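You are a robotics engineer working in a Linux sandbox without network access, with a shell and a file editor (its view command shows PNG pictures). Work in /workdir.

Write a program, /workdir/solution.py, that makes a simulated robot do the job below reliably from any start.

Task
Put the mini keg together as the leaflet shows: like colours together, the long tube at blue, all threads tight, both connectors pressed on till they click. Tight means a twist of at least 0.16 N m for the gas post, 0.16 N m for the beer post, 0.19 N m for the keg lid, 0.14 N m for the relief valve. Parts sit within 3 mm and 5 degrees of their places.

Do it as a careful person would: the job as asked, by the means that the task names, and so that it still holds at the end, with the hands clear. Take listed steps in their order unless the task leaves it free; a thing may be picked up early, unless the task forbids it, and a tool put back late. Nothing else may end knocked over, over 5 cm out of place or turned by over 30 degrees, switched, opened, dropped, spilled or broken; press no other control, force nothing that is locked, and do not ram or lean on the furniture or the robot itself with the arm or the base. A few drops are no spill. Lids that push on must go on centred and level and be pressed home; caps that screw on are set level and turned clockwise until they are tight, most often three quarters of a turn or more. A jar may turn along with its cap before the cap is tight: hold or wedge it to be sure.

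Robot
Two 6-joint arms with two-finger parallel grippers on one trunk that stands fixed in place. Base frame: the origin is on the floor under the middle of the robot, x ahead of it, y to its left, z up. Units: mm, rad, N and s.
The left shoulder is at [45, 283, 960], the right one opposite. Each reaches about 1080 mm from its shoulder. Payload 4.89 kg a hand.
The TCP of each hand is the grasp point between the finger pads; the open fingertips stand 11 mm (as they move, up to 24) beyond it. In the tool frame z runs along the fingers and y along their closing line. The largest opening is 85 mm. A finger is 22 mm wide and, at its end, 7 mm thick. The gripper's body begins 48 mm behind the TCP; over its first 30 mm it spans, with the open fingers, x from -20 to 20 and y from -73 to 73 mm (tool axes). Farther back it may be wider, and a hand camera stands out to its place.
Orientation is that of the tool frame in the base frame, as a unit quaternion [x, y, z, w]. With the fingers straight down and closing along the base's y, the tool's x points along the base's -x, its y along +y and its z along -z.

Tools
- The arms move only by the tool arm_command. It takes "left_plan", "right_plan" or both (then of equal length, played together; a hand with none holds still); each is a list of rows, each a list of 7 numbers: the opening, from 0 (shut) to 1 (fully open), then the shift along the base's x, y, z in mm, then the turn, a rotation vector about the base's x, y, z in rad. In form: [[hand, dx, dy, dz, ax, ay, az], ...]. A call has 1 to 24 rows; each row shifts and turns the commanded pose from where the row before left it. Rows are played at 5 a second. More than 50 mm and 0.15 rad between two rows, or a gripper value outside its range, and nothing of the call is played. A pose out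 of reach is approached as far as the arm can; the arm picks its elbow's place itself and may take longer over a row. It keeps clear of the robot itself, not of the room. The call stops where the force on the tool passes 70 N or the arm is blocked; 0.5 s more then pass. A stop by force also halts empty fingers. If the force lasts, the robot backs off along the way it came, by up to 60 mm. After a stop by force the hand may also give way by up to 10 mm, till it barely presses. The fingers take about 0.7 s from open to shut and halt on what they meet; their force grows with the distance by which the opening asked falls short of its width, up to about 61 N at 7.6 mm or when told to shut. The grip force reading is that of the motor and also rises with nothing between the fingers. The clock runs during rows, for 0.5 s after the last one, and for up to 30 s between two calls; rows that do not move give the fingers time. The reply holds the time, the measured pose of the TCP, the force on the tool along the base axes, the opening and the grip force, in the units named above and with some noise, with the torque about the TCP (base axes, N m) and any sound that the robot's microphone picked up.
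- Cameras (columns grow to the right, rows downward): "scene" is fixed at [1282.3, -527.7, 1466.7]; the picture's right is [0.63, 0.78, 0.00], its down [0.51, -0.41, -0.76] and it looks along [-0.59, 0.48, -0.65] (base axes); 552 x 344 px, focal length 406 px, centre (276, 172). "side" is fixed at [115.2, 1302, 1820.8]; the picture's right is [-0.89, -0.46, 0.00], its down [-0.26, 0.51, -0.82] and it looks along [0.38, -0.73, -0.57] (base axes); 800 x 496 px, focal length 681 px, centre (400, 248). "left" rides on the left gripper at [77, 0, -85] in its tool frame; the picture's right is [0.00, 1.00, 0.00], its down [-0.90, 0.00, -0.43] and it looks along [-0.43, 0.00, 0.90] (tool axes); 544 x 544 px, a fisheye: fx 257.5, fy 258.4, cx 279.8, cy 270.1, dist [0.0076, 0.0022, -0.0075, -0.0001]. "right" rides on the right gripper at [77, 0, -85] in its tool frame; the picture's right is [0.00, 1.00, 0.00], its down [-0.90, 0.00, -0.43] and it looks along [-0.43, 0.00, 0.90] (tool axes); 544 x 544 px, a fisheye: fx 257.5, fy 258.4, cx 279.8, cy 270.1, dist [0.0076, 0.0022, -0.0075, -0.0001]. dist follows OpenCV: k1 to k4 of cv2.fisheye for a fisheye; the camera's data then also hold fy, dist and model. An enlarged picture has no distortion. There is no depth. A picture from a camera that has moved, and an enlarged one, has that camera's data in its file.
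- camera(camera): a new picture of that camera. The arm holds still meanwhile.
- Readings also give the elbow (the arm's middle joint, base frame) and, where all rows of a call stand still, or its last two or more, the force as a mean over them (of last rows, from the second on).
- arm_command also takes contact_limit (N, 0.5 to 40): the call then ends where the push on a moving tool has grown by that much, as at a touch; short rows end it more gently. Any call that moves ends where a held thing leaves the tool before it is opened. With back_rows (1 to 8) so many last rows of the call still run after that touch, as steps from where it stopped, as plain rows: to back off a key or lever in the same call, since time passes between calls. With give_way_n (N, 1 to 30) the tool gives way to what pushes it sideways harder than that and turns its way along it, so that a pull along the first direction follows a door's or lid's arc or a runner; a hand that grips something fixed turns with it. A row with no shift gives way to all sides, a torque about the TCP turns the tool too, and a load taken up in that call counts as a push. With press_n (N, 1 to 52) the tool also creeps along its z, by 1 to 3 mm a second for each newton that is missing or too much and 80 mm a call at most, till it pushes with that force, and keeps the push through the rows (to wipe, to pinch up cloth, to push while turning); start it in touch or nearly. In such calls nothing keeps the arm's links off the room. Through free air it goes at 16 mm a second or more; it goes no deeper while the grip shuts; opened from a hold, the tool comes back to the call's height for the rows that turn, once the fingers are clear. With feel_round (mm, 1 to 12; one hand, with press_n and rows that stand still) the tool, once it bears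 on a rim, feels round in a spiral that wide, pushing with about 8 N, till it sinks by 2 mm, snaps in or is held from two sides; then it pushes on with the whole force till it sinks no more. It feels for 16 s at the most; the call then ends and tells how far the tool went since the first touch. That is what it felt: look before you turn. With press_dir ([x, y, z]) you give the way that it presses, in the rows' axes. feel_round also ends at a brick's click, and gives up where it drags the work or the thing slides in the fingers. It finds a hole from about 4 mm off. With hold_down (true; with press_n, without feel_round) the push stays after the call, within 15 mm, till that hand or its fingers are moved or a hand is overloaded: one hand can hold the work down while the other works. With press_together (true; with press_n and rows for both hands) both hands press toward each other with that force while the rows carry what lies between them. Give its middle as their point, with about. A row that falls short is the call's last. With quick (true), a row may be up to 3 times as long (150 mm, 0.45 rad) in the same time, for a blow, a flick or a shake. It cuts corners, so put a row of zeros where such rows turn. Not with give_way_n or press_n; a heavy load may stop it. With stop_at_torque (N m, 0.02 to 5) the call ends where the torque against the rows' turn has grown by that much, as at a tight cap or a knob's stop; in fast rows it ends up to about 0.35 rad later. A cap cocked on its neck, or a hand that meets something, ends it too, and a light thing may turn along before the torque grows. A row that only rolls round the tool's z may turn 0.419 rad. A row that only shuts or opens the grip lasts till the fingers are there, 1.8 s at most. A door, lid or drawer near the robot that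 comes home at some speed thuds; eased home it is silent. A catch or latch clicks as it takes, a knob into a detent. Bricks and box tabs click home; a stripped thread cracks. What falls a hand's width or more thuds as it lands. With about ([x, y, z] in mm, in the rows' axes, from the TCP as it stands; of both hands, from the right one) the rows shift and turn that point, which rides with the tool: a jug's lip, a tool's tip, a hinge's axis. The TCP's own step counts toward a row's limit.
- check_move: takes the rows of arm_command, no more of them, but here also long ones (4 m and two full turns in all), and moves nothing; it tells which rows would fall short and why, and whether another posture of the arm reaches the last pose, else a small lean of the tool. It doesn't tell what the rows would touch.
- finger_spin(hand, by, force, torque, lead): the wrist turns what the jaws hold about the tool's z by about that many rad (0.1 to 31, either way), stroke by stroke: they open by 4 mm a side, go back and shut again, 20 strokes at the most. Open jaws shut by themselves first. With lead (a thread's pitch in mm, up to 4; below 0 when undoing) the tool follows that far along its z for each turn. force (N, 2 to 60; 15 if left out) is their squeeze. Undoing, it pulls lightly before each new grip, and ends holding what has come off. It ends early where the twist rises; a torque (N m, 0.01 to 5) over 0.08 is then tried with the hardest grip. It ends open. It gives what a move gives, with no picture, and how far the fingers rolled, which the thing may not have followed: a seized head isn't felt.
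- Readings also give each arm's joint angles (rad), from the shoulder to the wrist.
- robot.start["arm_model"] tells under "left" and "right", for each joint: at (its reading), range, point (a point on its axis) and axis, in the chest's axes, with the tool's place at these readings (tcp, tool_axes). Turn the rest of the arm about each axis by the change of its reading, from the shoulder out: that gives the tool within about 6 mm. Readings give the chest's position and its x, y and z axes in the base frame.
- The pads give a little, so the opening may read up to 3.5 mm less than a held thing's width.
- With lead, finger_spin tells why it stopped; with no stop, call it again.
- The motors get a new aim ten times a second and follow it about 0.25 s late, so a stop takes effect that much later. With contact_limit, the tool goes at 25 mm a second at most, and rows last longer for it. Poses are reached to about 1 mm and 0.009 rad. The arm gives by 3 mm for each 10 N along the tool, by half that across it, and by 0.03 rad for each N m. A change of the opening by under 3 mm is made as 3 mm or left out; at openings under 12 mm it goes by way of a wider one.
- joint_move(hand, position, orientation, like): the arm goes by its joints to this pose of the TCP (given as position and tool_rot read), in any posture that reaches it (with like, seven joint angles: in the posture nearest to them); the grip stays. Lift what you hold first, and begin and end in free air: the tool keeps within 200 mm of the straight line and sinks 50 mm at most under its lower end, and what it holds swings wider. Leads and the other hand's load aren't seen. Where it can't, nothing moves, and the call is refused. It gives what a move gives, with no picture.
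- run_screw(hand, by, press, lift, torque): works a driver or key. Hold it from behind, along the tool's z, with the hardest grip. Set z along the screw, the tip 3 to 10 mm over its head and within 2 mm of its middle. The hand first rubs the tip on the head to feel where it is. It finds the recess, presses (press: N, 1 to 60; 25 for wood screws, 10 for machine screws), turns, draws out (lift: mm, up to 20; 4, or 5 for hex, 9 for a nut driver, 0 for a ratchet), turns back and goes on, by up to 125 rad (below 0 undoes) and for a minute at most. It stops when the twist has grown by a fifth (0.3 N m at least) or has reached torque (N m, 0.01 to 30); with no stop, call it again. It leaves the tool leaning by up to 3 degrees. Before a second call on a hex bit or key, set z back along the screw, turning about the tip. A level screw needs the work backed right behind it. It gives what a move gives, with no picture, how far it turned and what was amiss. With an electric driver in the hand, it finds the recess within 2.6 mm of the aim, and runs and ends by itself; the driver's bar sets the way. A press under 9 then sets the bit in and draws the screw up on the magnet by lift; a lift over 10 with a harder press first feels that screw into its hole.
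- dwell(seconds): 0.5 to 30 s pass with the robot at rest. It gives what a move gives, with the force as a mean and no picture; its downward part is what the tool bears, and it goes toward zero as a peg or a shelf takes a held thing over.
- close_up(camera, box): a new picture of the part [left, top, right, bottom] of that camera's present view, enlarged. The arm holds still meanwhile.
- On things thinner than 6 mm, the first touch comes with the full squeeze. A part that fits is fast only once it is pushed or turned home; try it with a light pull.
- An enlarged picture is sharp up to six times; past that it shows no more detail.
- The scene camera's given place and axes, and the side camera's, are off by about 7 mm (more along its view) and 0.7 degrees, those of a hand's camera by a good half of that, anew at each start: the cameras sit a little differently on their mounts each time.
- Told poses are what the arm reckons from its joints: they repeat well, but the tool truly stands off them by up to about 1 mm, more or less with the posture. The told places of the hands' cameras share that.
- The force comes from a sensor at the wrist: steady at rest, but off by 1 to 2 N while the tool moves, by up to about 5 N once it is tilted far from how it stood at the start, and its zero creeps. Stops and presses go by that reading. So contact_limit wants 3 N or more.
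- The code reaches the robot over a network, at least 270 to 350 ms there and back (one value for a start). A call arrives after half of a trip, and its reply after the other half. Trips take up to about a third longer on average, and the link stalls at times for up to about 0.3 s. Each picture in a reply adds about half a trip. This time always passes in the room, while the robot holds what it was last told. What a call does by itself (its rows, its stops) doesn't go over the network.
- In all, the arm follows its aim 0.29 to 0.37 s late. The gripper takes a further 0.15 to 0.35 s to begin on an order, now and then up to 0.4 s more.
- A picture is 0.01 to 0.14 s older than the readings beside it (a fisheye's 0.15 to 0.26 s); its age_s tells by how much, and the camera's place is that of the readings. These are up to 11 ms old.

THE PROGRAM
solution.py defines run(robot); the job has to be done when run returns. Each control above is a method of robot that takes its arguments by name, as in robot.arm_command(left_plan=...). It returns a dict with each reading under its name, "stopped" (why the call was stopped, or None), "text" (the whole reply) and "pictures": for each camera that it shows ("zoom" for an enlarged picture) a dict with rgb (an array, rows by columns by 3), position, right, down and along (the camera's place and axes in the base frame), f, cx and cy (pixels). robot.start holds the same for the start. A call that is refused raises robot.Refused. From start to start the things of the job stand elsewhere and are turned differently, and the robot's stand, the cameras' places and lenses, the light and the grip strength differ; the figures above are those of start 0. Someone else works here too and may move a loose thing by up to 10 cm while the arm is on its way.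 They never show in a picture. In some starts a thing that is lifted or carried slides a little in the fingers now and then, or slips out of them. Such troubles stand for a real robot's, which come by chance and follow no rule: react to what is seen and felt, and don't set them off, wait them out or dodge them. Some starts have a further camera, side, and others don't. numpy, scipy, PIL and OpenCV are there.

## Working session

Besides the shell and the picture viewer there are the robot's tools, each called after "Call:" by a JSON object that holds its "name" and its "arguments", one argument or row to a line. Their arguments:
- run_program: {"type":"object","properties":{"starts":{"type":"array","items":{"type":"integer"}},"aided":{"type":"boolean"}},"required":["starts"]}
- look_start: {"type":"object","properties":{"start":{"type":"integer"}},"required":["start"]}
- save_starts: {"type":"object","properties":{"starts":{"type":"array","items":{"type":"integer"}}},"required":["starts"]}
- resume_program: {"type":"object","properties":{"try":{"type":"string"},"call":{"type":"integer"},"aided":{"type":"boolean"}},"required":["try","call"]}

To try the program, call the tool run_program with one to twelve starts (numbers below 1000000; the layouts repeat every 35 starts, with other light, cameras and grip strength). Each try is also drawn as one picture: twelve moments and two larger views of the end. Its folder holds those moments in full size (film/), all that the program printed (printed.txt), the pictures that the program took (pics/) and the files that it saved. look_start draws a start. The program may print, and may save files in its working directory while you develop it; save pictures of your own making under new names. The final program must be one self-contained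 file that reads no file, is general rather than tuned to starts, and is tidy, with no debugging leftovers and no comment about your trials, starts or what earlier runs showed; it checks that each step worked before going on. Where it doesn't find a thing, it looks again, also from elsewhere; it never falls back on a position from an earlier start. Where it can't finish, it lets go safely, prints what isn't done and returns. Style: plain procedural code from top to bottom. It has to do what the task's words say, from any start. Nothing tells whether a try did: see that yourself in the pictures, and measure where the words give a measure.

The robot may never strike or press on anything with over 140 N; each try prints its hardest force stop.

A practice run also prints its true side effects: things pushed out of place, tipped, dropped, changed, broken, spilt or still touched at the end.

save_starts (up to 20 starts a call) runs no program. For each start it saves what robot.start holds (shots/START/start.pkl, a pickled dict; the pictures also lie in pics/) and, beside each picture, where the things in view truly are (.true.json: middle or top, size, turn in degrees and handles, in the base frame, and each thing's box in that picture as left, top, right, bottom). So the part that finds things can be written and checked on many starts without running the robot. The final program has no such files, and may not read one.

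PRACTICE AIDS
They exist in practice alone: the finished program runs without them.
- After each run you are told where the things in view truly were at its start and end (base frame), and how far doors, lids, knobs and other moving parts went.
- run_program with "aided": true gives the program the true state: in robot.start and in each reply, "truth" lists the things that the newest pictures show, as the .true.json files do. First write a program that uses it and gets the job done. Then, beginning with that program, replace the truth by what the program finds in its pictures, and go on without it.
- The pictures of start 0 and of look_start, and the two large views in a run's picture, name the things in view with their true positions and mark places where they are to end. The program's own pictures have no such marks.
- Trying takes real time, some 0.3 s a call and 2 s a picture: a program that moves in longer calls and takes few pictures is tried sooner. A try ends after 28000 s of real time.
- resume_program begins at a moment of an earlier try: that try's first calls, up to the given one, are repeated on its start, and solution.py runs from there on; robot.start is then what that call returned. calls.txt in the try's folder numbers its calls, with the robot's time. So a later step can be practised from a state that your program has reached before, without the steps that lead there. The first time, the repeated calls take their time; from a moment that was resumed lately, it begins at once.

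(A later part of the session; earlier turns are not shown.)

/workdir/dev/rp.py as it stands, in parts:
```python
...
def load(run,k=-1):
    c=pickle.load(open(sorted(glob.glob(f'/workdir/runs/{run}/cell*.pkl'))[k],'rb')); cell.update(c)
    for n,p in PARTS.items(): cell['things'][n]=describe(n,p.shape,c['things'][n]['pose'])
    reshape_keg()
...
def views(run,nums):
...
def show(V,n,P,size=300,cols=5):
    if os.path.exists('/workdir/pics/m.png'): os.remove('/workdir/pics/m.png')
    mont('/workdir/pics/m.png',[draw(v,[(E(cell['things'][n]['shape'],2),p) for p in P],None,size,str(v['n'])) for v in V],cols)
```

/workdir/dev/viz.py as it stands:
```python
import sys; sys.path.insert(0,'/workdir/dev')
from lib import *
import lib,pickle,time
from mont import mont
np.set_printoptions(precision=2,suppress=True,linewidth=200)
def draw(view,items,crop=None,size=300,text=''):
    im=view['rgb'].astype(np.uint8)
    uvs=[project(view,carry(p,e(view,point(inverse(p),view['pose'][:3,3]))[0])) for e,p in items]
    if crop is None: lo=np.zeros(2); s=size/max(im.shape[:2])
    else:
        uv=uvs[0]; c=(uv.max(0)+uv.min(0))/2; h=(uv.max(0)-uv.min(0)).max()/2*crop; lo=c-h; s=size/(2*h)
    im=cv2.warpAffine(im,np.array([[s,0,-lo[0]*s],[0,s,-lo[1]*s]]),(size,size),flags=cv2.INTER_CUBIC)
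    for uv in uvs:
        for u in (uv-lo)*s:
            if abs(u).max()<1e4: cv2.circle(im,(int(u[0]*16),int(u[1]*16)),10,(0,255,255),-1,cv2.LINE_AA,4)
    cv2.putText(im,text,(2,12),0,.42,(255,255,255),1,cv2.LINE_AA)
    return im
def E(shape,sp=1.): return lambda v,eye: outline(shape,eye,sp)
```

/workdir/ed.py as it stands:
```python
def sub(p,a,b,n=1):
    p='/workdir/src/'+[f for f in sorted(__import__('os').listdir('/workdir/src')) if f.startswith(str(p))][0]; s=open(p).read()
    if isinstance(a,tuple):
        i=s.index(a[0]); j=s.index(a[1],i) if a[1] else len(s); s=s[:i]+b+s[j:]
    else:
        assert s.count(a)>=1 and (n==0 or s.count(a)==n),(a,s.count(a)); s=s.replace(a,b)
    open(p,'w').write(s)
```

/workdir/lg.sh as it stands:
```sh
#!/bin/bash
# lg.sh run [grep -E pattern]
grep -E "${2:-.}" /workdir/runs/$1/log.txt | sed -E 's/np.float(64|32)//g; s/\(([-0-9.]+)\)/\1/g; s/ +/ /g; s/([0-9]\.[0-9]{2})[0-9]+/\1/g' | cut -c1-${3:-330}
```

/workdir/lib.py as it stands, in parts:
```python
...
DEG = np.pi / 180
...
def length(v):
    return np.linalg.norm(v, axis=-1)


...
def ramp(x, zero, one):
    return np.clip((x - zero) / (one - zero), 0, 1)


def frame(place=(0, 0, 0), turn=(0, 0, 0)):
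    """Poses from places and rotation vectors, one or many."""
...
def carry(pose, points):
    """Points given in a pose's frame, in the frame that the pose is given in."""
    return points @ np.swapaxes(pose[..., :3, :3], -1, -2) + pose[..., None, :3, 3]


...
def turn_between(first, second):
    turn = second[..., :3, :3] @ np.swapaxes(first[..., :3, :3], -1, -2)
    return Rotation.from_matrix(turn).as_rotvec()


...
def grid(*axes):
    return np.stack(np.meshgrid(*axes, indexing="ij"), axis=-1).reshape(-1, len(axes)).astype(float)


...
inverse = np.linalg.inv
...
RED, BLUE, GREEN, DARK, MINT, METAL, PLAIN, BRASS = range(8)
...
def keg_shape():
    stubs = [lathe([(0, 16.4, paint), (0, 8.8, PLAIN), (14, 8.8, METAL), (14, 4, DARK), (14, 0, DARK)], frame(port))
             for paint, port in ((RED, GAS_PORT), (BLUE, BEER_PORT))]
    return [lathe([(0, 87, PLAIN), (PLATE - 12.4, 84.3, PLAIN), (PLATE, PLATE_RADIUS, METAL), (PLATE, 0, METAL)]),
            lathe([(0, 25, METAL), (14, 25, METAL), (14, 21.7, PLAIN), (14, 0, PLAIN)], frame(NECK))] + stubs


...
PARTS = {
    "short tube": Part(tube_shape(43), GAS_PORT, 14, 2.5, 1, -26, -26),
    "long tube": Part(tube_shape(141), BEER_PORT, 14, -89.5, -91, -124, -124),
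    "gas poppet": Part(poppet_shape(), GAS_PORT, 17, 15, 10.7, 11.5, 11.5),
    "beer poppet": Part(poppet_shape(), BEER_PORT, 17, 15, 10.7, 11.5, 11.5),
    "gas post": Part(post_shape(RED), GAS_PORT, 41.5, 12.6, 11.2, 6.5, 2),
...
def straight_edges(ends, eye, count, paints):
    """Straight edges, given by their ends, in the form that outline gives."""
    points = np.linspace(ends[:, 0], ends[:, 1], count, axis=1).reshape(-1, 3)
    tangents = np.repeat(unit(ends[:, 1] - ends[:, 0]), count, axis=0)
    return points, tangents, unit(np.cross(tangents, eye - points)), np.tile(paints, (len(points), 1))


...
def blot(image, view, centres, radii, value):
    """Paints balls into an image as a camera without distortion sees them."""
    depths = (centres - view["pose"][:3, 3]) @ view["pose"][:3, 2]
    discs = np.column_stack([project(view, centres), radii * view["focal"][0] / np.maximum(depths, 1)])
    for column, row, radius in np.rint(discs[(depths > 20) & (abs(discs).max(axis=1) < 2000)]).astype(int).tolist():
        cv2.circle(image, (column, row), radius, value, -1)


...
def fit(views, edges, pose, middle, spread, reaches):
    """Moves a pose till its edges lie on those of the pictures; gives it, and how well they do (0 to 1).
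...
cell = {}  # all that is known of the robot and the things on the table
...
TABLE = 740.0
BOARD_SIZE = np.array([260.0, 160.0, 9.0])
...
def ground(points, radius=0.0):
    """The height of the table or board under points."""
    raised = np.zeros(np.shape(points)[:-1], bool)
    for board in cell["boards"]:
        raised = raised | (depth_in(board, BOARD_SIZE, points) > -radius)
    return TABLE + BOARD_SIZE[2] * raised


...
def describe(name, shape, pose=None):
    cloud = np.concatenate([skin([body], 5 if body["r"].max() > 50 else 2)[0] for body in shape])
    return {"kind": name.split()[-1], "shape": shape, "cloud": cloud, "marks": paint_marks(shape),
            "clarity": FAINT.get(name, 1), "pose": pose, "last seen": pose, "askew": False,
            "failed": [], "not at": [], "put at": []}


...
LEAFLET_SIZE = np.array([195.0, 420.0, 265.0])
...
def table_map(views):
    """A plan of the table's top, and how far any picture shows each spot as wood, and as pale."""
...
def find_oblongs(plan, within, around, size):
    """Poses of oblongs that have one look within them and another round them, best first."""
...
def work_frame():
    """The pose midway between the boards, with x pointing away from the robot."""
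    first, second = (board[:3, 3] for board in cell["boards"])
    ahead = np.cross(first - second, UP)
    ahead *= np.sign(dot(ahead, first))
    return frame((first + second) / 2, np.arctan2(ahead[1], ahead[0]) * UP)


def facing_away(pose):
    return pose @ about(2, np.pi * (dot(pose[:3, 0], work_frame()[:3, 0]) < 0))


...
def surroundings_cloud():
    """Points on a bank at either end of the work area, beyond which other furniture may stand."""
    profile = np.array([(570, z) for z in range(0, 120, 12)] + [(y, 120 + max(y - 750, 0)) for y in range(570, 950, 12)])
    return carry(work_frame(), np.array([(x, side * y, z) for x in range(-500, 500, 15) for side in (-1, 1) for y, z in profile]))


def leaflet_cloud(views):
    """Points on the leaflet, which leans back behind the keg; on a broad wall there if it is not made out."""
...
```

```bash
cd /workdir && cat src/3_robot.py
```

```text
# ---------------------------------------------------------------- the arms

HANDS = ("left", "right")
OTHER = {"left": "right", "right": "left"}
SIDE = {"left": 1, "right": -1}
UPPER_ARM, FOREARM, WRIST_OFFSET, WRIST_LINK, HAND_LENGTH = 425.0, 392.0, 134.0, 100.0, 242.0
WIDEST = 85.0
DOWNWARD = about(1, np.pi)
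CAMERA_MOUNT = frame((77, 0, -85), (0, -np.arcsin(0.43), 0)) @ about(2, np.pi / 2)

cell = {}  # all that is known of the robot and the things on the table


class GivingUp(Exception):
    """The job cannot be finished; the message tells why."""


def shoulder(hand):
    return np.add(cell["reading"]["chest position"], (60, 420 * SIDE[hand], 0))


def posture(hand, poses):
    """For tool poses: the angles pan, pitch, sway and roll, the arm's stretch, and the wrist's joints."""
    along = poses[..., :3, 2]
    centre = poses[..., :3, 3] - HAND_LENGTH * along
    way = centre - shoulder(hand)
    pan = np.arctan2(way[..., 1], way[..., 0]) + SIDE[hand] * np.arcsin(np.minimum(WRIST_OFFSET / length(way[..., :2]), 1))
    out, left = revolve(pan, 1, 0), revolve(pan + np.pi / 2, 1, 0)
    link = unit(np.cross(along, left))
    angles = np.stack([pan, -np.arctan2(link[..., 2], dot(link, out)), np.arcsin(np.clip(dot(along, left), -1, 1)),
                       np.arctan2(dot(link, poses[..., :3, 1]), -dot(link, poses[..., :3, 0]))], axis=-1)
    bend = centre - WRIST_LINK * link
    forearm_end = bend + SIDE[hand] * WRIST_OFFSET * left
    return angles, length(forearm_end - shoulder(hand)), np.stack([centre, bend, forearm_end], axis=-2)


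def strain(hand, poses):
    """How near poses are to the arm's limits: 0 when easy, 1 or more when out of reach."""
    angles, stretch, _ = posture(hand, poses)
    pan, pitch, sway, roll = np.moveaxis(angles, -1, 0)
    return np.max([0 * pan, (stretch - 760) / 50, (380 - stretch) / 100, (pitch - 0.7) / 0.4, (-pitch - 1.2) / 0.4,
                   (abs(sway) - 0.8) / 0.35, (abs(roll) - 2.5) / 0.35, (abs(pan) - 1.7) / 0.3], axis=0)


def fingertip(opening):
    """How far the fingertips stand beyond the TCP."""
    return np.sqrt(55.1 ** 2 - (opening / 2 - 6.6) ** 2) - 30.3


def hand_balls(opening):
    """Balls that fill the hand, in the tool frame: rows of x, y, z and radius."""
    half, tip = opening / 2, fingertip(opening)
    finger = np.concatenate([grid((-7.7, -2.6, 2.6, 7.7), [half + 3.3], tip - np.linspace(3.3, 34, 6), [3.3]),
                             grid((-10.9, 10.9), (half, half + 6.6), [tip], [0]),
                             grid((-3, 3), [half + 7], tip - np.array([17, 23]), [5]),
                             grid((-2, 2), [half + 8], tip - np.array([30, 37]), [7]),
                             grid((-12, 0, 12), [half + 7], tip - np.array([50, 62]), [9]),
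                             grid((-3, 3), [half + 17], [tip - 55], [9]),
                             grid((-3, 3), [half / 2 + 26], [tip - 82], [19]),
                             [(0, 18, -70, 24)]]
                            + [np.linspace((x, half + 27, tip - 57, 11), (x, half / 8 + 57, tip - 98, 11), 5)
                               for x in (-12, 0, 12)])
    body = [(0, 0, -85, 43), (0, 0, -115, 48), (0, 0, -160, 50), (0, 0, -200, 50), (80, 0, -92, 30), (50, 0, -115, 32)]
    return np.concatenate([finger, finger * [1, -1, 1, 1], body])


# ---------------------------------------------------------------- keeping clear

TABLE = 740.0
BOARD_SIZE = np.array([260.0, 160.0, 9.0])


def depth_in(oblong, size, points):
    """How far inside an oblong's rim points are, seen from above; below zero outside it."""
    local = (points - oblong[:3, 3]) @ oblong[:3, :2]
    return np.min(size[:2] / 2 - abs(local), axis=-1)


def ground(points, radius=0.0):
    """The height of the table or board under points."""
    raised = np.zeros(np.shape(points)[:-1], bool)
    for board in cell["boards"]:
        raised = raised | (depth_in(board, BOARD_SIZE, points) > -radius)
    return TABLE + BOARD_SIZE[2] * raised


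def support(points, radius=0.0):
    """The height of what a part would rest on: the ground or the keg's plate."""
    over_keg = length((points - cell["things"]["keg"]["pose"][:3, 3])[..., :2]) < PLATE_RADIUS
    return np.where(over_keg, TABLE + PLATE, ground(points, radius))


def known_clouds(without):
    """Points on all that stands on the table, but for some things. A missing part counts where it was last seen."""
    clouds = list(cell["fixtures"])
    for name, thing in cell["things"].items():
        pose = thing["last seen"] if thing["pose"] is None else thing["pose"]
        if pose is not None and name not in (*without, *cell["fitted"], cell["held"]):
            clouds.append(carry(pose, thing["cloud"]))
    return clouds


def obstacles(hand, without=()):
    """A search tree of points on everything that a hand has to keep off."""
    idle = tool_pose(OTHER[hand])
    column = revolve(circle(16)[:, None], 120, np.arange(-30, 330, 40)).reshape(-1, 3)
    clouds = [column + idle[:3, 3], column + posture(OTHER[hand], idle)[2][1] - 60 * UP]
    return cKDTree(np.concatenate(clouds + known_clouds(without)), balanced_tree=False)


def clearance(hand, poses, opening, tree, floor=True):
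    """For each tool pose, the gap left by hand, wrist and load; at most 40 mm."""
    balls = hand_balls(opening)
    if cell["held"]:
        thing = cell["things"][cell["held"]]
        load = carry(thing["grip"], thing["cloud"][::6])
        balls = np.concatenate([balls, np.column_stack([load, np.zeros(len(load))])])
    return ball_clearance(hand, poses, balls, tree, floor)


def ball_clearance(hand, poses, balls, tree, floor):
    centres = np.concatenate([carry(poses, balls[:, :3]), posture(hand, poses)[2]], axis=-2)
    radii = np.concatenate([balls[:, 3], (72, 72, 72)])
    gaps = np.full(centres.shape[:-1], 40.0)
    for group in (radii < 10, radii >= 10):
        gaps[..., group] = tree.query(centres[..., group, :], distance_upper_bound=radii[group].max() + 40)[0] - radii[group]
    above = centres[..., 2] - radii - ground(centres, radii)
    return np.minimum(np.minimum(gaps, np.where(floor | (radii >= 10), above, 40)).min(axis=-1), 40)


# ---------------------------------------------------------------- moving

def tool_pose(hand):
    reading = cell["reading"]
    return frame(reading[hand + "_position"], Rotation.from_quat(reading[hand + "_tool_rot"]).as_rotvec())


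def heard(sound):
    return any(line.startswith("heard") and sound in line for line in cell["reading"]["text"].splitlines())


def jaw_gap(hand):
    return cell["reading"][hand + "_gripper_width"]


def between(hand, start, goal, shift=40.0, turn=0.14):
    """Poses from one to another, in a straight line, with the wrist's joints turning evenly."""
    angles = posture(hand, np.stack([start, goal]))[0]
    count = int(max(length(goal[:3, 3] - start[:3, 3]) / shift, length(turn_between(start, goal)) / turn)) + 1
    while True:
        steps = np.linspace(angles[0], angles[1], count + 1)
        poses = frame(np.linspace(start[:3, 3], goal[:3, 3], count + 1),
                      Rotation.from_euler("ZYX", steps[:, :3]).as_rotvec()) @ DOWNWARD @ about(2, steps[:, 3])
        if length(turn_between(poses[:-1], poses[1:])).max() <= turn:
            return poses
        count += 1


def play(hand, steps, **options):
    """Plays rows of shifts and turns; tells why they were stopped, or None."""
    rows = [[cell["opening"][hand] / WIDEST] + [float(value) for value in step] for step in steps]
    for first in range(0, len(rows), 24):
        cell["reading"] = cell["robot"].arm_command(**{hand + "_plan": rows[first:first + 24]}, **options)
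        if cell["reading"]["stopped"]:
            cell["aim"][hand] = tool_pose(hand)
            break
    return cell["reading"]["stopped"]


def move(hand, *goals, speed=40.0, rest=0, **options):
    """Moves through poses by `speed` mm a row, then stands for `rest` rows.

    The arm turns in steps of about a degree, so turns count from the last aim, not from the reading.
    """
    here, steps = tool_pose(hand), []
    if length(turn_between(here, cell["aim"][hand])) < 0.03:
        here[:3, :3] = cell["aim"][hand][:3, :3]
    for start, goal in zip((here,) + goals, goals):
        poses = between(hand, start, goal, speed)
        steps += [np.zeros(6)] * bool(steps)
        steps += list(np.column_stack([np.diff(poses[:, :3, 3], axis=0), turn_between(poses[:-1], poses[1:])]))
    cell["aim"][hand] = goals[-1]
    return play(hand, steps + [np.zeros(6)] * rest, **options)


def nudge(hand, shift, speed=15.0, rest=0, **options):
    """Shifts the tool without turning it."""
    count = int(length(shift) / speed) + 1
    return play(hand, [np.append(shift / count, np.zeros(3))] * count + [np.zeros(6)] * rest, **options)


def steer(hand, spot, target):
    """Shifts the tool till a spot that rides with it is as near a target as the arm's steps allow; gives the miss."""
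    for tolerance in (0.4, 0.55, 0.7, 0.8, np.inf):
        miss = target - point(tool_pose(hand), spot)
        if length(miss[:2]) < tolerance and abs(miss[2]) < tolerance + 0.15:
            break
        if nudge(hand, miss, speed=5, rest=1, contact_limit=10):
            break
    return length(miss)


def set_jaws(hand, opening):
    cell["opening"][hand] = float(np.clip(opening, 0, WIDEST))
    play(hand, np.zeros((3, 6)))


def high_ways(hand, start, goal):
    """Corner poses of ways that rise, cross and sink again, the lowest first."""
    heights = np.arange(min(start[2, 3], goal[2, 3]) + 40, TABLE + 480, 25 if cell["held"] else 50)
    detours = sorted(itertools.product(heights, (0, 60, 150)), key=lambda way: way[0] + 2 * way[1] * bool(cell["held"]))
    return [[shifted(end, max(height - end[2, 3], 0) * UP + pull * unit((shoulder(hand) - end[:3, 3]) * (1, 1, 0)))
             for end in (start, goal) if pull or height > end[2, 3]] + [goal] for height, pull in detours]


def low_ways(hand, low, high, opening, tree):
    """Poses, ends included, of ways that cross low over the table, climb beside the keg and pass over its top.

    Those come first that keep the load lowest, and farthest from the table's edge before the robot.
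    """
    keg, load = cell["things"]["keg"], cell["things"][cell["held"]]
    headroom = carry(high @ load["grip"], load["cloud"])[:, 2].min() - TABLE - keg["cloud"][:, 2].max()
    over = shifted(high, max(25 - headroom, 5) * UP)
    straight = between(hand, low, high)
    straight = straight[np.linspace(0, len(straight) - 1, 5).astype(int)]
    ring = carry(keg["pose"], revolve(*grid(circle(16), (130, 155, 190, 240, 300)).T, 0))
    ways = [straight]
    for spot, turn, rise in itertools.product(ring, straight[[0, 2, 3, 4]], (10, 35, 60, 90)):
        foot, head = turn.copy(), over.copy()
        foot[:3, 3], head[:2, 3] = (*spot[:2], low[2, 3] + rise), spot[:2]
        ways.append([low, foot, head, over, high])
    ways = np.array(ways)
    places = np.linspace(ways[:, :-1, :3, 3], ways[:, 1:, :3, 3], 5)
    x, _, z = np.moveaxis(carry(inverse(work_frame()), places), -1, 0)
    rows = np.maximum(length(places[-1] - places[0]) / 32, length(np.diff(posture(hand, ways)[0], axis=1)) / 0.14)
    prices = dot(rows, np.mean(z ** 2 * np.exp(-x / 100), axis=0))
    past_keg = length((places[2:, :, 0] - keg["pose"][:3, 3])[..., :2]).min(axis=0) > 120
    usable = past_keg & (strain(hand, ways[:, 1:3]).max(axis=1) < 1)
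    for way in ways[usable][prices[usable].argsort()]:
        if clearance(hand, shifted(way[1:3], np.outer((-20, 0), UP)), opening, tree).min() > 22:
            yield way


def route(hand, goal):
    """Corner poses of a free way to a goal, or None. A narrow way is taken only where there is no roomy one."""
    start, tree = tool_pose(hand), obstacles(hand)
    opening = max(jaw_gap(hand), cell["opening"][hand])
    margins = clearance(hand, np.stack([start, goal]), opening, tree) - 2
    if margins[1] < -1.7:
        return None
    climb, preferred = goal[2, 3] - start[2, 3], ()
    if cell["held"] and abs(climb) > 70:
        order = 1 if climb > 0 else -1
        ways = low_ways(hand, *(start, goal)[::order], opening, tree)
        preferred = ((22, list(way[::order][1:])) for way in itertools.islice(ways, 100))
    for room, corners in itertools.chain(preferred, itertools.product((22, 9), [[goal]] + high_ways(hand, start, goal))):
        poses = np.concatenate([between(hand, a, b, 15, 0.12) for a, b in zip([start] + corners, corners)])
        if strain(hand, poses).max() > max(1.05, strain(hand, start) + 0.01):
            continue
        gone = np.cumsum(np.append(0, length(np.diff(point(poses, (80, 0, 0)), axis=0))))
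        needed = np.minimum(np.minimum(margins[0] + room * gone / 150, margins[1] + room * (gone[-1] - gone) / 150), room)
        if np.all(clearance(hand, poses, opening, tree) >= needed):
            return corners
    return None


def park(hand):
    home = frame(shoulder(hand) + (380, 20 * SIDE[hand], 150)) @ DOWNWARD
    if length(tool_pose(hand)[:3, 3] - home[:3, 3]) > 10:
        move(hand, *(route(hand, home) or [shifted(tool_pose(hand), 100 * UP), home]))


def travel(hand, goal, rest=0):
    """Takes the hand round all obstacles to a pose; tells whether it got there."""
    park(OTHER[hand])
    corners = route(hand, goal)
    if corners is None:
        return False
    stopped = move(hand, *corners, speed=32 if cell["held"] else 48, rest=rest)
    if stopped and "force" in stopped:
        print("  KNOCK", tool_pose(hand)[:3, 3])  # DEBUG
        nudge(hand, 80 * UP, speed=5, contact_limit=20)
        cell["knocks"] += 1
        if cell["knocks"] > 2:
            raise GivingUp("the hands keep striking something unseen")
    reached = tool_pose(hand)
    return length(reached[:3, 3] - goal[:3, 3]) < 5 and length(turn_between(reached, goal)) < 0.03


# ---------------------------------------------------------------- looking

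def mask_fingers(view, tool):
    """Marks what the fingers hide of a picture, leaving the slit between them free."""
    half = view["opening"] / 2
    balls = hand_balls(view["opening"])
    balls = balls[(balls[:, 2] > -80) & (balls[:, 3] > 4)]
    slim = balls[:, 3] < 10
    balls[slim, 1] = np.copysign(np.maximum(abs(balls[slim, 1]), half + balls[slim, 3] + 1), balls[slim, 1])
    blot(view["free"], view, carry(tool, balls[:, :3]), balls[:, 3] + 0.5, 0)
    pad = grid((-11.3, 11.3), (-0.4, 7.1), (0.4, -38)) + (0, half, fingertip(view["opening"]))
    for corners in (pad, pad * (1, -1, 1)):
        cv2.fillConvexPoly(view["free"], cv2.convexHull(np.rint(project(view, carry(tool, corners))).astype(np.int32)), 0)


def snapshot(hand, target, radius):
    """An enlarged picture, by a hand's camera, of what lies within a radius of a point."""
    tool, lens = tool_pose(hand), cell["lens"][hand]
    lens["pose"] = tool @ cell["mount"][hand]
    size = np.array(lens["rgb"].shape[1::-1])
    half = np.clip(radius * pixels_per_mm(lens, target), size[0] / 12, size[0] / 3)
    middle = np.clip(project(lens, target), half, size - half)
    box = [int(value) for value in (*(middle - half), *(middle + half))]
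    picture = cell["robot"].close_up(camera=hand, box=box)["pictures"]["zoom"]
    aim = inverse(tool @ CAMERA_MOUNT) @ camera_pose(picture)
    aim[:3, 3] = 0
    view = make_view(picture, lens["pose"] @ aim, cell["cast"][hand])
    view.update(hand=hand, tool=tool, opening=jaw_gap(hand))
    mask_fingers(view, tool)
    view["beside fingers"] = view["free"].copy()
    if cell["held"]:
        thing = cell["things"][cell["held"]]
        blot(view["free"], view, carry(tool @ thing["grip"], thing["cloud"]), 1.5, 0)
    return view


def pad_edges(view, eye):
    """The straight edges of the finger pads, in the tool frame, in the form that outline gives."""
    half, tip = view["opening"] / 2, fingertip(view["opening"])
    ends = np.array([[(-10.9, 0, -5), (-10.9, 0, -36)], [(-6, 0, 0), (6, 0, 0)], [(10.9, 6.6, -5), (10.9, 6.6, -36)],
                     [(10.9, 1.4, -5), (10.9, 1.4, -36)], [(10.05, 1, -2.3), (10.05, 5.6, -2.3)],
                     [(10.9, 2.5, -37.3), (10.9, 6, -37.3)], [(-10.9, 0.5, -37.3), (-10.9, 3, -37.3)]]) + (0, half, tip)
    return straight_edges(np.concatenate([ends, ends * (1, -1, 1)]), eye, 10, (PLAIN, PLAIN))


def find_pads(views):
    """The tool's pose as pictures of its fingers show it, and how well it fits."""
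    middle, spread = np.array([0, 0, 5.0]), np.array([8, 8, 8, 0.008, 0.008, 0.008])
    round_about = grid((-6, 0, 6), (-6, 0, 6), (-7, 0, 7)) @ CAMERA_MOUNT[:3, :3].T
    along_fingers = np.outer(np.arange(-12, 13, 3), UP)
    best = views[0]["tool"], 0
    for shifts in (round_about, along_fingers):
        rough = [fit(views, pad_edges, guess, middle, spread, (4, 2, 1))[0] for guess in best[0] @ frame(shifts)]
        best = max((fit(views, pad_edges, pose, middle, 3 * spread, (1, 0.7, 0.7)) for pose in rough), key=lambda found: found[1])
    return best


def calibrate(hand):
    """Finds how the camera truly sits on its hand, from pictures of the fingers; if unsure, again elsewhere."""
    park(hand)
    for enough in (0.33, 0.3, 0.27, 0.2):
        views = []
        for opening in (17, WIDEST):
            set_jaws(hand, opening)
            play(hand, np.zeros((2, 6)))
            views.append(snapshot(hand, point(tool_pose(hand), (0, 0, 0)), 55))
        for view in views:
            view["pose"] = views[0]["tool"] @ inverse(view["tool"]) @ view["pose"]
            view["free"][:] = 1
        seen, match = find_pads(views)
        print("  calibrated", hand, round(match, 2))  # DEBUG
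        if match > enough:
            cell["mount"][hand] = inverse(seen) @ views[0]["tool"] @ cell["mount"][hand]
            return
        nudge(hand, np.array([45.0, 0, 15]))
    raise GivingUp(f"the {hand} hand's camera does not show its fingers")


def viewpoints(hand, target, distance, wish):
    """Tool poses from which the hand's camera sees a point, best first; wish prices the ways of looking."""
    turns = grid(circle(18), np.array([-15, 0, 15, 30, 45]) * DEG, np.array([-25, 0, 25]) * DEG)
    poses = about(2, turns[:, 0]) @ about(1, turns[:, 1]) @ about(0, turns[:, 2]) @ DOWNWARD
    sight = point(about(1, -(18 if distance < 250 else 5) * DEG), UP)
    poses = frame(target) @ poses @ frame(-cell["mount"][hand][:3, 3] - distance * sight)
    fingertips = carry(poses, grid([0], (-WIDEST / 2, WIDEST / 2), [fingertip(0)]))
    poses = poses[(strain(hand, poses) < 0.95) & (fingertips[..., 2].min(axis=1) > TABLE + 55)]
    ways = poses[:, :3, :3] @ sight
    swing = abs(posture(hand, poses)[0] - posture(hand, tool_pose(hand))[0])[:, 1:].sum(axis=1)
    order = np.argsort(wish(ways) + 0.08 * swing + 0.2 * strain(hand, poses))
    tree = obstacles(hand)
    for pose, way in zip(poses[order], ways[order]):
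        line_of_sight = target - np.outer(np.arange(50, distance, 10), way)
        if clearance(hand, pose, WIDEST, tree) > 20 and tree.query(line_of_sight)[0].min() > 18:
            yield pose


def look(hand, target, distance, radius, others=(), slant=20 * DEG):
    """Pictures a point from above, at a slant and from another side than the other views; None if it can't."""
    def wish(ways):
        price = abs(np.arccos(-ways[:, 2]) - slant)
        for view in others:
            price += 2 * np.maximum(2 * slant - length(ways - unit(target - view["pose"][:3, 3])), 0)
        return price

    for pose in itertools.islice(viewpoints(hand, target, distance, wish), 4):
        if travel(hand, pose, rest=2):
            return snapshot(hand, target, radius)
    return None


def nearest_hand(place):
    return min(HANDS, key=lambda hand: length(place - shoulder(hand)))


def describe(name, shape, pose=None):
    cloud = np.concatenate([skin([body], 5 if body["r"].max() > 50 else 2)[0] for body in shape])
    return {"kind": name.split()[-1], "shape": shape, "cloud": cloud, "marks": paint_marks(shape),
            "clarity": FAINT.get(name, 1), "pose": pose, "last seen": pose, "askew": False,
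            "failed": [], "not at": [], "put at": []}


def set_up(robot):
    things = {name: describe(name, part.shape) for name, part in PARTS.items()}
    things["keg"] = describe("keg", keg_shape())
    cell.update(robot=robot, reading=robot.start, boards=[], fixtures=[], things=things, fitted={}, held=None, knocks=0, keg_doubts=0,
                opening={hand: WIDEST for hand in HANDS}, mount={hand: CAMERA_MOUNT for hand in HANDS},
                cast={hand: np.zeros(2) for hand in HANDS},
                lens={hand: make_view(robot.start["pictures"][hand], None) for hand in HANDS})
    cell["aim"] = {hand: tool_pose(hand) for hand in HANDS}
```

```bash
cd /workdir && cat src/1_base.py
```

```text
"""Puts the mini keg together: dip tubes, poppets, posts, lid, relief valve, connectors.

Lengths are in mm, angles in rad. A pose is a 4 x 4 matrix. A part's frame has its
origin in the middle of its lower end and z along its axis, upward when it is fitted.
"""
import collections
import itertools

import cv2
import numpy as np
from scipy import ndimage
from scipy.spatial import cKDTree
from scipy.spatial.transform import Rotation

UP = np.array([0.0, 0.0, 1.0])
DEG = np.pi / 180


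# ---------------------------------------------------------------- geometry

def unit(v):
    return v / np.maximum(np.linalg.norm(v, axis=-1, keepdims=True), 1e-9)


def length(v):
    return np.linalg.norm(v, axis=-1)


def dot(a, b):
    return np.sum(a * b, axis=-1)


def ramp(x, zero, one):
    return np.clip((x - zero) / (one - zero), 0, 1)


def frame(place=(0, 0, 0), turn=(0, 0, 0)):
    """Poses from places and rotation vectors, one or many."""
    place, turn = np.broadcast_arrays(np.asarray(place, float), np.asarray(turn, float))
    poses = np.zeros(place.shape[:-1] + (4, 4))
    matrices = Rotation.from_rotvec(turn.reshape(-1, 3).copy()).as_matrix()
    poses[..., :3, :3] = matrices.reshape(place.shape[:-1] + (3, 3))
    poses[..., :3, 3] = place
    poses[..., 3, 3] = 1
    return poses


def about(axis, angle):
    """Poses that only turn, about the axis number 0, 1 or 2."""
    return frame(turn=np.multiply.outer(angle, np.eye(3)[axis]))


def shifted(pose, shift):
    return frame(shift) @ pose


def carry(pose, points):
    """Points given in a pose's frame, in the frame that the pose is given in."""
    return points @ np.swapaxes(pose[..., :3, :3], -1, -2) + pose[..., None, :3, 3]


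def point(pose, local):
    return pose[..., :3, :3] @ np.asarray(local, float) + pose[..., :3, 3]


def turn_between(first, second):
    turn = second[..., :3, :3] @ np.swapaxes(first[..., :3, :3], -1, -2)
    return Rotation.from_matrix(turn).as_rotvec()


def lean(pose):
    return np.arccos(np.clip(pose[..., 2, 2], -1, 1))


def wrap(angle):
    return (angle + np.pi) % (2 * np.pi) - np.pi


def grid(*axes):
    return np.stack(np.meshgrid(*axes, indexing="ij"), axis=-1).reshape(-1, len(axes)).astype(float)


def circle(count):
    return np.arange(count) * 2 * np.pi / count


inverse = np.linalg.inv


# ---------------------------------------------------------------- the things' shapes

RED, BLUE, GREEN, DARK, MINT, METAL, PLAIN, BRASS = range(8)
PLATE, PLATE_RADIUS = 140.0, 75.7
GAS_PORT, BEER_PORT, NECK = np.array([(-46, -36, PLATE), (46, -36, PLATE), (0, 28, PLATE)])


def lathe(rows, pose=np.eye(4)):
    """A round body. Rows run from bottom to top: height, radius, paint up to the next row."""
    z, r, paint = np.array(rows, float).T
    run = unit(np.stack([np.diff(r), np.diff(z)], axis=1))
    return {"z": z, "r": r, "paint": paint.astype(int), "run": run, "pose": pose,
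            "lengths": np.hypot(np.diff(r), np.diff(z))}


def tube_shape(top):
    return [lathe([(0, 0, DARK), (0, 2.7, METAL), (2, 3.85, METAL), (top - 6.8, 3.85, DARK), (top - 6.6, 4.05, DARK),
                   (top - 4, 4.05, METAL), (top - 3, 3.85, METAL), (top - 3, 6.85, METAL), (top, 6.85, METAL),
                   (top, 2.5, DARK), (top, 0, DARK)])]


def post_shape(paint):
    return [lathe([(0, 0, DARK), (0, 8.6, METAL), (0, 13.5, METAL), (1.1, 13.8, METAL), (11.7, 13.8, METAL),
                   (13.1, 13.6, paint), (19.4, 13.6, METAL), (24.1, 8.5, METAL), (34.1, 8.6, paint),
                   (36.9, 8.6, METAL), (40, 8.4, METAL), (43, 7, METAL), (43, 2.7, DARK), (43, 0, DARK)])]


def connector_shape(paint, body):
    return [lathe([(0, 0, PLAIN), (0, 9.9, paint), (0, 15.5, paint), (14, 15.5, paint), (14, 12.5, body),
                   (40.5, 12.5, body), (42, 11, body), (42, 0, body)]),
            lathe([(12, 6, METAL), (20, 6, METAL), (20, 3.9, METAL), (34.5, 3.7, METAL), (34.5, 0, METAL)],
                  frame((0, 0, 31), (-np.pi / 2, 0, 0)))]


def poppet_shape():
    return [lathe([(0, 0, METAL), (0, 0.6, METAL), (2.6, 2.1, METAL), (5.5, 2.1, METAL), (5.5, 4.7, METAL),
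                   (21.1, 4.7, DARK), (23, 4.8, METAL), (26.1, 2, METAL), (29.1, 2, METAL), (29.1, 0, METAL)])]


def lid_shape():
    return [lathe([(0, 0, PLAIN), (0, 25, METAL), (0, 28.9, PLAIN), (17.3, 28.7, PLAIN), (19, 27.8, PLAIN),
                   (20, 26.2, PLAIN), (20, 4.8, METAL), (29, 4.8, METAL), (30, 4, METAL), (30, 0, METAL)])]


def valve_shape():
    return [lathe([(0, 0, DARK), (0, 5.2, BRASS), (0, 8, BRASS), (12.3, 8, GREEN), (12.3, 12.5, GREEN),
                   (24, 12.6, GREEN), (25.2, 11.9, GREEN), (26, 10.6, GREEN), (26, 0, GREEN)])]


def keg_shape():
    stubs = [lathe([(0, 16.4, paint), (0, 8.8, PLAIN), (14, 8.8, METAL), (14, 4, DARK), (14, 0, DARK)], frame(port))
             for paint, port in ((RED, GAS_PORT), (BLUE, BEER_PORT))]
    return [lathe([(0, 87, PLAIN), (PLATE - 12.4, 84.3, PLAIN), (PLATE, PLATE_RADIUS, METAL), (PLATE, 0, METAL)]),
            lathe([(0, 25, METAL), (14, 25, METAL), (14, 21.7, PLAIN), (14, 0, PLAIN)], frame(NECK))] + stubs


# A part's shape and port, and heights of its lower end over the keg's plate: where it first meets its seat,
# under which it may be let go, to which the hand must be able to take it, where it then rests, and where it ends.
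Part = collections.namedtuple("Part", "shape port mouth safe deep loose home")
PARTS = {
    "short tube": Part(tube_shape(43), GAS_PORT, 14, 2.5, 1, -26, -26),
    "long tube": Part(tube_shape(141), BEER_PORT, 14, -89.5, -91, -124, -124),
    "gas poppet": Part(poppet_shape(), GAS_PORT, 17, 15, 10.7, 11.5, 11.5),
    "beer poppet": Part(poppet_shape(), BEER_PORT, 17, 15, 10.7, 11.5, 11.5),
    "gas post": Part(post_shape(RED), GAS_PORT, 41.5, 12.6, 11.2, 6.5, 2),
    "beer post": Part(post_shape(BLUE), BEER_PORT, 41.5, 10, 8.5, 6.5, 2),
    "lid": Part(lid_shape(), NECK, 14, 10.5, 9, 6.7, 1),
    "valve": Part(valve_shape(), NECK, 31, 28.5, 27, 25.7, 21),
    "gas connector": Part(connector_shape(RED, METAL), GAS_PORT, 45, 41, 39.5, 36.5, 24),
    "beer connector": Part(connector_shape(BLUE, DARK), BEER_PORT, 45, 41, 39.5, 36.5, 24),
}
FAINT = {"gas connector": 0.75, "lid": 0.8}  # how well the edges of pale, rounded parts show, against those of the others


def inside(shape, points):
    """Which points, given in the shape's frame, lie in it."""
    found = np.zeros(points.shape[:-1], bool)
    for body in shape:
        local = (points - body["pose"][:3, 3]) @ body["pose"][:3, :3]
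        heights = body["z"] + 1e-6 * np.arange(len(body["z"]))
        radius = np.interp(local[..., 2], heights, body["r"], left=0, right=0)
        found |= np.hypot(local[..., 0], local[..., 1]) < radius - 0.05
    return found


def hidden(shape, points, eye):
    steps = np.geomspace(0.6, 70, 20)[:, None, None]
    return inside(shape, points + steps * unit(eye - points)).any(axis=0)


def revolve(angle, radial, axial):
    return np.stack(np.broadcast_arrays(radial * np.cos(angle), radial * np.sin(angle), axial), axis=-1)


def along_profile(body, spacing, most=1000):
    """Even steps along a body's profile: segment number, height, radius."""
    counts = np.minimum(np.round(body["lengths"] / spacing + 0.3), most).astype(int)
    segment = np.repeat(np.arange(len(counts)), counts)
    share = np.concatenate([(np.arange(n) + 0.5) / max(n, 1) for n in counts])
    return (segment, body["z"][segment] + share * np.diff(body["z"])[segment],
            body["r"][segment] + share * np.diff(body["r"])[segment])


def round_rings(radii, spacing):
    """Even steps round circles: circle number, angle."""
    counts = np.ceil(2 * np.pi * radii / spacing).astype(int)
    return np.repeat(np.arange(len(counts)), counts), np.concatenate([circle(n) for n in counts if n])


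def skin(shape, spacing):
    """Points spread over a shape's surface, with their normals and paints."""
    pieces = []
    for body in shape:
        segment, z, r = along_profile(body, spacing)
        ring, angle = round_rings(r, spacing)
        run = body["run"][segment[ring]]
        pieces.append((carry(body["pose"], revolve(angle, r[ring], z[ring])),
                       revolve(angle, run[:, 1], -run[:, 0]) @ body["pose"][:3, :3].T,
                       body["paint"][segment[ring]]))
    points, normals, paints = (np.concatenate(column) for column in zip(*pieces))
    bare = ~inside(shape, points + 0.5 * normals)
    return points[bare], normals[bare], paints[bare]


def paint_marks(shape):
    """Some points of each paint on a shape, with normals and paints. Brass is left out, as it looks like the table."""
    points, normals, paints = skin(shape, 1.5)
    paints[paints == PLAIN] = METAL
    shuffled = np.random.default_rng(0).permutation(len(paints))
    chosen = np.concatenate([shuffled[paints[shuffled] == paint][:120 if paint == METAL else 50] for paint in range(METAL + 1)])
    return points[chosen], normals[chosen], paints[chosen]


def outline(shape, eye, spacing):
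    """The edges that a shape shows to an eye: points, tangents, a way across, the paints on both sides."""
    pieces = []
    for body in shape:
        local_eye = point(inverse(body["pose"]), eye)
        ring, angle = round_rings(body["r"], spacing)
        points = revolve(angle, body["r"][ring], body["z"][ring])
        facing, across, paints = [], [], []
        for segment in (ring - 1, ring):
            real = (segment >= 0) & (segment < len(body["run"]))
            run = body["run"][segment * real]
            facing.append(real & (dot(revolve(angle, run[:, 1], -run[:, 0]), unit(local_eye - points)) > 0.02))
            across.append(revolve(angle, run[:, 0], run[:, 1]) * facing[-1][:, None])
            paints.append(np.where(facing[-1], body["paint"][segment * real], PLAIN))
        shows = (facing[0] | facing[1]) & ((paints[0] != paints[1]) | (dot(across[0], across[1]) < 0.75))
        rims = [x[shows] for x in (points, revolve(angle + np.pi / 2, 1, 0), across[0] + across[1],
                                   np.stack(paints, axis=1))]

        segment, z, r = along_profile(body, spacing, 20)
        outward, upward = body["run"][segment, 1], -body["run"][segment, 0]
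        graze = (outward * r + upward * (z - local_eye[2])) / (outward * length(local_eye[:2]) + 1e-9)
        keep = np.tile(np.flatnonzero((abs(graze) < 1) & (outward > 0.05)), 2)
        sign = np.repeat([-1, 1], len(keep) // 2)
        angle = np.arctan2(local_eye[1], local_eye[0]) + sign * np.arccos(graze[keep])
        flanks = [revolve(angle, r[keep], z[keep]), revolve(angle, -upward[keep], outward[keep]),
                  revolve(angle, outward[keep], upward[keep]),
                  np.stack([body["paint"][segment[keep]], np.full(len(keep), PLAIN)], axis=1)]
        axes = body["pose"][:3, :3].T
        for points, tangents, across, paints in (rims, flanks):
            pieces.append((carry(body["pose"], points), tangents @ axes, across @ axes, paints))
    columns = [np.concatenate(column) for column in zip(*pieces)]
    seen = ~hidden(shape, columns[0], eye)
    return [column[seen] for column in columns]


def straight_edges(ends, eye, count, paints):
    """Straight edges, given by their ends, in the form that outline gives."""
    points = np.linspace(ends[:, 0], ends[:, 1], count, axis=1).reshape(-1, 3)
    tangents = np.repeat(unit(ends[:, 1] - ends[:, 0]), count, axis=0)
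    return points, tangents, unit(np.cross(tangents, eye - points)), np.tile(paints, (len(points), 1))
```

```bash
cd /workdir && ls runs/038_start134/*.pkl | grep cell; ./lg.sh 038_start134 . 160 | head -70; cd dev && cat > l3.py <<'E'
from rp import *
run='038_start134'; load(run,0)
V=views(run,[117,120,133,135,144,146]); show(V,'short tube',[],400,3)
E
export OMP_NUM_THREADS=1 OPENBLAS_NUM_THREADS=1; python3 l3.py
```

```text
runs/038_start134/cell0079.pkl
 calibrated left 0.47
 calibrated right 0.42
 inspect keg [0.38, 0.13, 0.09] 0.39 [751.38 60.61 879.45] 1.8
 inspect long tube [0.21, 0.01, 0.01] 0.32 [ 870.26 -310.16 860.22] 0.2
 inspect beer connector [0.3] 0.36 [ 718.34 -295.77 763.1 ] -0.7
 inspect beer post [0.34, 0.02] 0.41 [ 932.07 -205.61 752.57] -1.2
 inspect valve [0.45] 0.5 [ 781. -218.94 761.94] -0.1
 inspect beer poppet [0.24] 0.34 [ 718.08 -219.08 753.48] -0.5
 inspect gas connector [0.22] 0.26 [793.87 247.41 762.63] -1.2
 inspect gas post [0.33] 0.43 [771.92 384.09 762.63] -0.2
 inspect lid [0.22] 0.28 [670.06 261.01 763.52] -0.7
 inspect short tube [0.29, 0.02, 0.01] 0.38 [894.63 276.01 769.12] -1.4
 inspect gas poppet [0.28] 0.37 [742.12 314.96 752.29] -1.8
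short tube 79 173.1
 inspect short tube [0.28, 0.02, 0.01] 0.37 [894.25 276.45 770.16] -0.3
 plan left 55 7.7 2.3 True
 still there short tube 0.41 1.0 [ 0.26 -0.39 -0.59]
 gripped short tube 7.7 [2.3, 0.0, 0.6] [-0.04 -0.15 0.19]
 tip [0. 0.44] 0.3 0.11
 in hand short tube 0.5 0.51 [ 0.3 -0.14 0.32] [ 0.04 -0.02 0.05] -0.0
 setting 2.5 55.15
 SET FAILED
 SET FAILED
 DROPPED
short tube 92 202.9
 inspect short tube [0.1, 0.01, 0.01] 0.43 [931.01 -60.61 744.69] -1.3
 SHOVE short tube 1.95 [ 0.71 -0.71 0. ]
short tube 114 264.2
 inspect short tube [0.09, 0.09, 0.06] 0.14 [ 516.96 -171.88 745.53] -1.1
 inspect short tube [0.09, 0.05, 0.04] 0.21 [ 587.31 -316.19 747.76] 1.3
 inspect short tube [0.08, 0.07, 0.06] 0.08 [ 547.61 -209.83 746.13] -1.7
 inspect short tube [0.08, 0.05, 0.04] 0.13 [ 550.43 -273.01 756.89] -4.6
 inspect keg [0.38, 0.12, 0.1] 0.39 [751.55 60.22 879.48] 1.8
 inspect beer post [0.36, 0.04] 0.43 [ 932.09 -205.45 752.41] -1.4
 inspect short tube [0.08, 0.06, 0.05] 0.27 [ 564.3 -283.69 750.31] 2.1
Stopped: the short tube cannot be found. Not done: short tube, long tube, gas poppet, beer poppet, gas post, beer post, lid, valve, gas connector, beer connecto
```

View /workdir/pics/m.png

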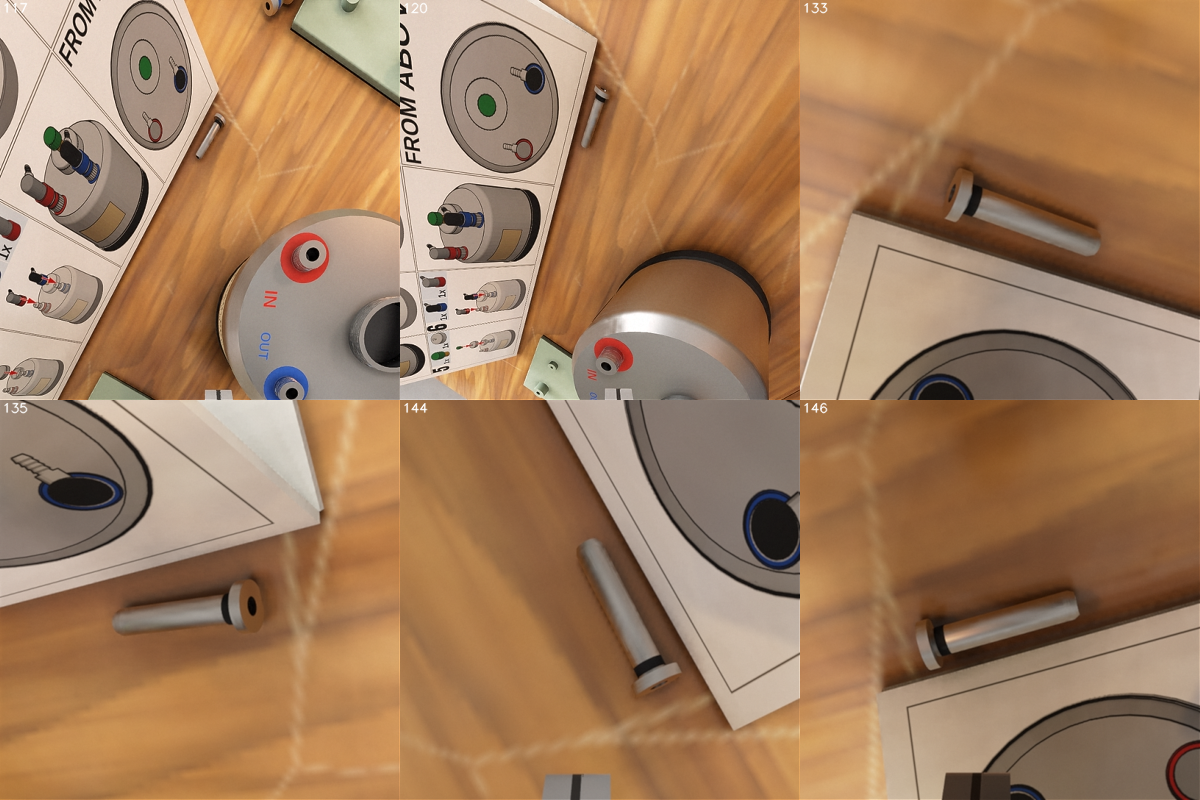

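```bash
cd /workdir && cat ed.py && cat > /tmp/e1.py <<'E'
import sys; sys.path.insert(0,'/workdir')
from ed import sub
sub(4,'LEAFLET_SIZE = np.array([195.0, 420.0, 265.0])\n','LEAFLET_SIZE = np.array([195.0, 420.0, 265.0])\nLEAFLET_SLOPE = np.array([np.tan(30 * DEG), 0, 1])\n')
sub(4,('def leaflet_cloud(views):','# ---------------------------------------------------------------- finding the parts'),'''def leaflet_cloud(foot, half):
    """Points on a panel that leans back from the middle of its foot."""
    rises = np.append((1, 4), np.arange(8, LEAFLET_SIZE[2] + 9, 8))
    spans = [grid([0], np.linspace(-half, half, int(half / np.clip(rise / 8, 1, 4))), [0]) for rise in rises]
    return carry(foot, np.concatenate([span + rise * LEAFLET_SLOPE for span, rise in zip(spans, rises)]))


def broad_wall():
    """Points that stand in for the leaflet while it is not made out."""
    return leaflet_cloud(work_frame() @ frame((198, 0, -BOARD_SIZE[2])), 400)


def leaflet_edges(view, eye):
    corners = grid([0], np.array([-0.5, 0.5]) * LEAFLET_SIZE[1], [0]) + LEAFLET_SLOPE
    return straight_edges(np.array([corners, *zip(corners, corners + 200 * LEAFLET_SLOPE)]), eye, 50, (METAL, PLAIN))


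def find_leaflet(far_views, near_views):
    """Points on the leaflet, which leans back behind the keg."""
    plan, wood, _ = table_map(far_views + near_views)
    local = carry(inverse(work_frame()), plan)
    behind = (local[..., 0] > 120) & (length(local) < 650) & (ground(plan, 10) == TABLE)
    before = 2 * np.maximum(wood, ground(plan, 10) > TABLE) * ramp(local[..., 0], 500, 200)
    stand = next(find_oblongs(plan, (1 - wood) * behind, before, LEAFLET_SIZE), None)
    if stand is None:
        return broad_wall()
    rough = facing_away(stand) @ frame((-LEAFLET_SIZE[0] / 2 - 4, 0, -BOARD_SIZE[2]))
    foot, match = fit(near_views, leaflet_edges, rough, np.zeros(3), np.array([15, 15, 1e-3, 1e-5, 1e-5, 0.06]), (25, 15, 8, 4, 2))
    print("  leaflet", round(match, 2), (inverse(rough) @ foot)[:3, 3], turn_between(rough, foot)[2].round(3))  # DEBUG
    cell["leaflet debug"] = foot  # DEBUG
    return leaflet_cloud(foot, LEAFLET_SIZE[1] / 2 + 3) if match > 0.2 else leaflet_cloud(rough, LEAFLET_SIZE[1] / 2 + 10)


''')
sub(4,'blot(unknown, view, cloud, 2 if len(cloud) < 1500 else 6, 0)','blot(unknown, view, cloud, 2 if len(cloud) < 1500 else np.clip(cloud[:, 2] - TABLE, 1, 6), 0)')
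sub(4,'[surroundings_cloud(), leaflet_cloud([]), carry','[surroundings_cloud(), broad_wall(), carry')
E
python3 /tmp/e1.py && grep -n "leaflet_cloud\|finding the parts" src/*.py; python3 - <<'E'
import sys; sys.path.insert(0,'/workdir/dev')
from lib import *
for n,p in PARTS.items(): print(n,len(describe(n,p.shape)['cloud']))
print(len(describe('keg',keg_shape())['cloud']), np.unique(describe('keg',keg_shape())['cloud'][:,2].round(1))[:4])
E
```

```text
def sub(p,a,b,n=1):
    p='/workdir/src/'+[f for f in sorted(__import__('os').listdir('/workdir/src')) if f.startswith(str(p))][0]; s=open(p).read()
    if isinstance(a,tuple):
        i=s.index(a[0]); j=s.index(a[1],i) if a[1] else len(s); s=s[:i]+b+s[j:]
    else:
        assert s.count(a)>=1 and (n==0 or s.count(a)==n),(a,s.count(a)); s=s.replace(a,b)
    open(p,'w').write(s)
src/4_find.py:96:def leaflet_cloud(foot, half):
src/4_find.py:105:    return leaflet_cloud(work_frame() @ frame((198, 0, -BOARD_SIZE[2])), 400)
src/4_find.py:126:    return leaflet_cloud(foot, LEAFLET_SIZE[1] / 2 + 3) if match > 0.2 else leaflet_cloud(rough, LEAFLET_SIZE[1] / 2 + 10)
src/4_find.py:129:# ---------------------------------------------------------------- finding the parts
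src/4_find.py:465:    cell["fixtures"][1:] = [boss_clouds(board) for board in cell["boards"]] + [leaflet_cloud(first_views + sum(surveys, []))]
short tube 399
long tube 1036
gas poppet 222
beer poppet 222
gas post 1131
beer post 1131
lid 2333
valve 739
gas connector 1539
beer connector 1539
5782 [ 2.5  7.4 12.3 17.2]
```

```bash
cd /workdir; ls shots | head -50 | tr '\n' ' '; python3 - <<'E'
import json,glob
f=sorted(glob.glob('/workdir/shots/*/pics/*scene*.true.json'))[0]; j=json.load(open(f))
T=j['things'] if isinstance(j,dict) else j
print([t['name'] for t in T if not isinstance(t,str)])
E
ls runs/038_start134/pics | head -12; cat build.sh; grep -n "def find_leaflet" -A16 src/4_find.py | head -5
```

```text
0 1 10 11 12 13 14 15 16 17 18 19 2 20 21 22 23 24 25 26 27 28 29 3 30 31 32 33 34 4 5 6 7 8 9 ['mini keg', 'short dip tube', 'poppet', 'long dip tube', 'poppet', 'gas post', 'gas connector', 'beer post', 'beer connector', 'keg lid', 'relief valve', 'gas fitting board', 'beer fitting board']
000_left.json
000_left.png
000_right.json
000_right.png
000_scene.json
000_scene.png
000_side.json
000_side.png
005_zoom.json
005_zoom.png
008_zoom.json
008_zoom.png
#!/bin/bash
cd /workdir; cat src/[0-9]_*.py > lib.py; cp lib.py dev/lib.py
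if [ -n "$1" ]; then cat lib.py "$@" > solution.py; else cp lib.py solution.py; fi
python3 -c "import ast;ast.parse(open('solution.py').read())"
113:def find_leaflet(far_views, near_views):
114-    """Points on the leaflet, which leans back behind the keg."""
115-    plan, wood, _ = table_map(far_views + near_views)
116-    local = carry(inverse(work_frame()), plan)
117-    behind = (local[..., 0] > 120) & (length(local) < 650) & (ground(plan, 10) == TABLE)
```

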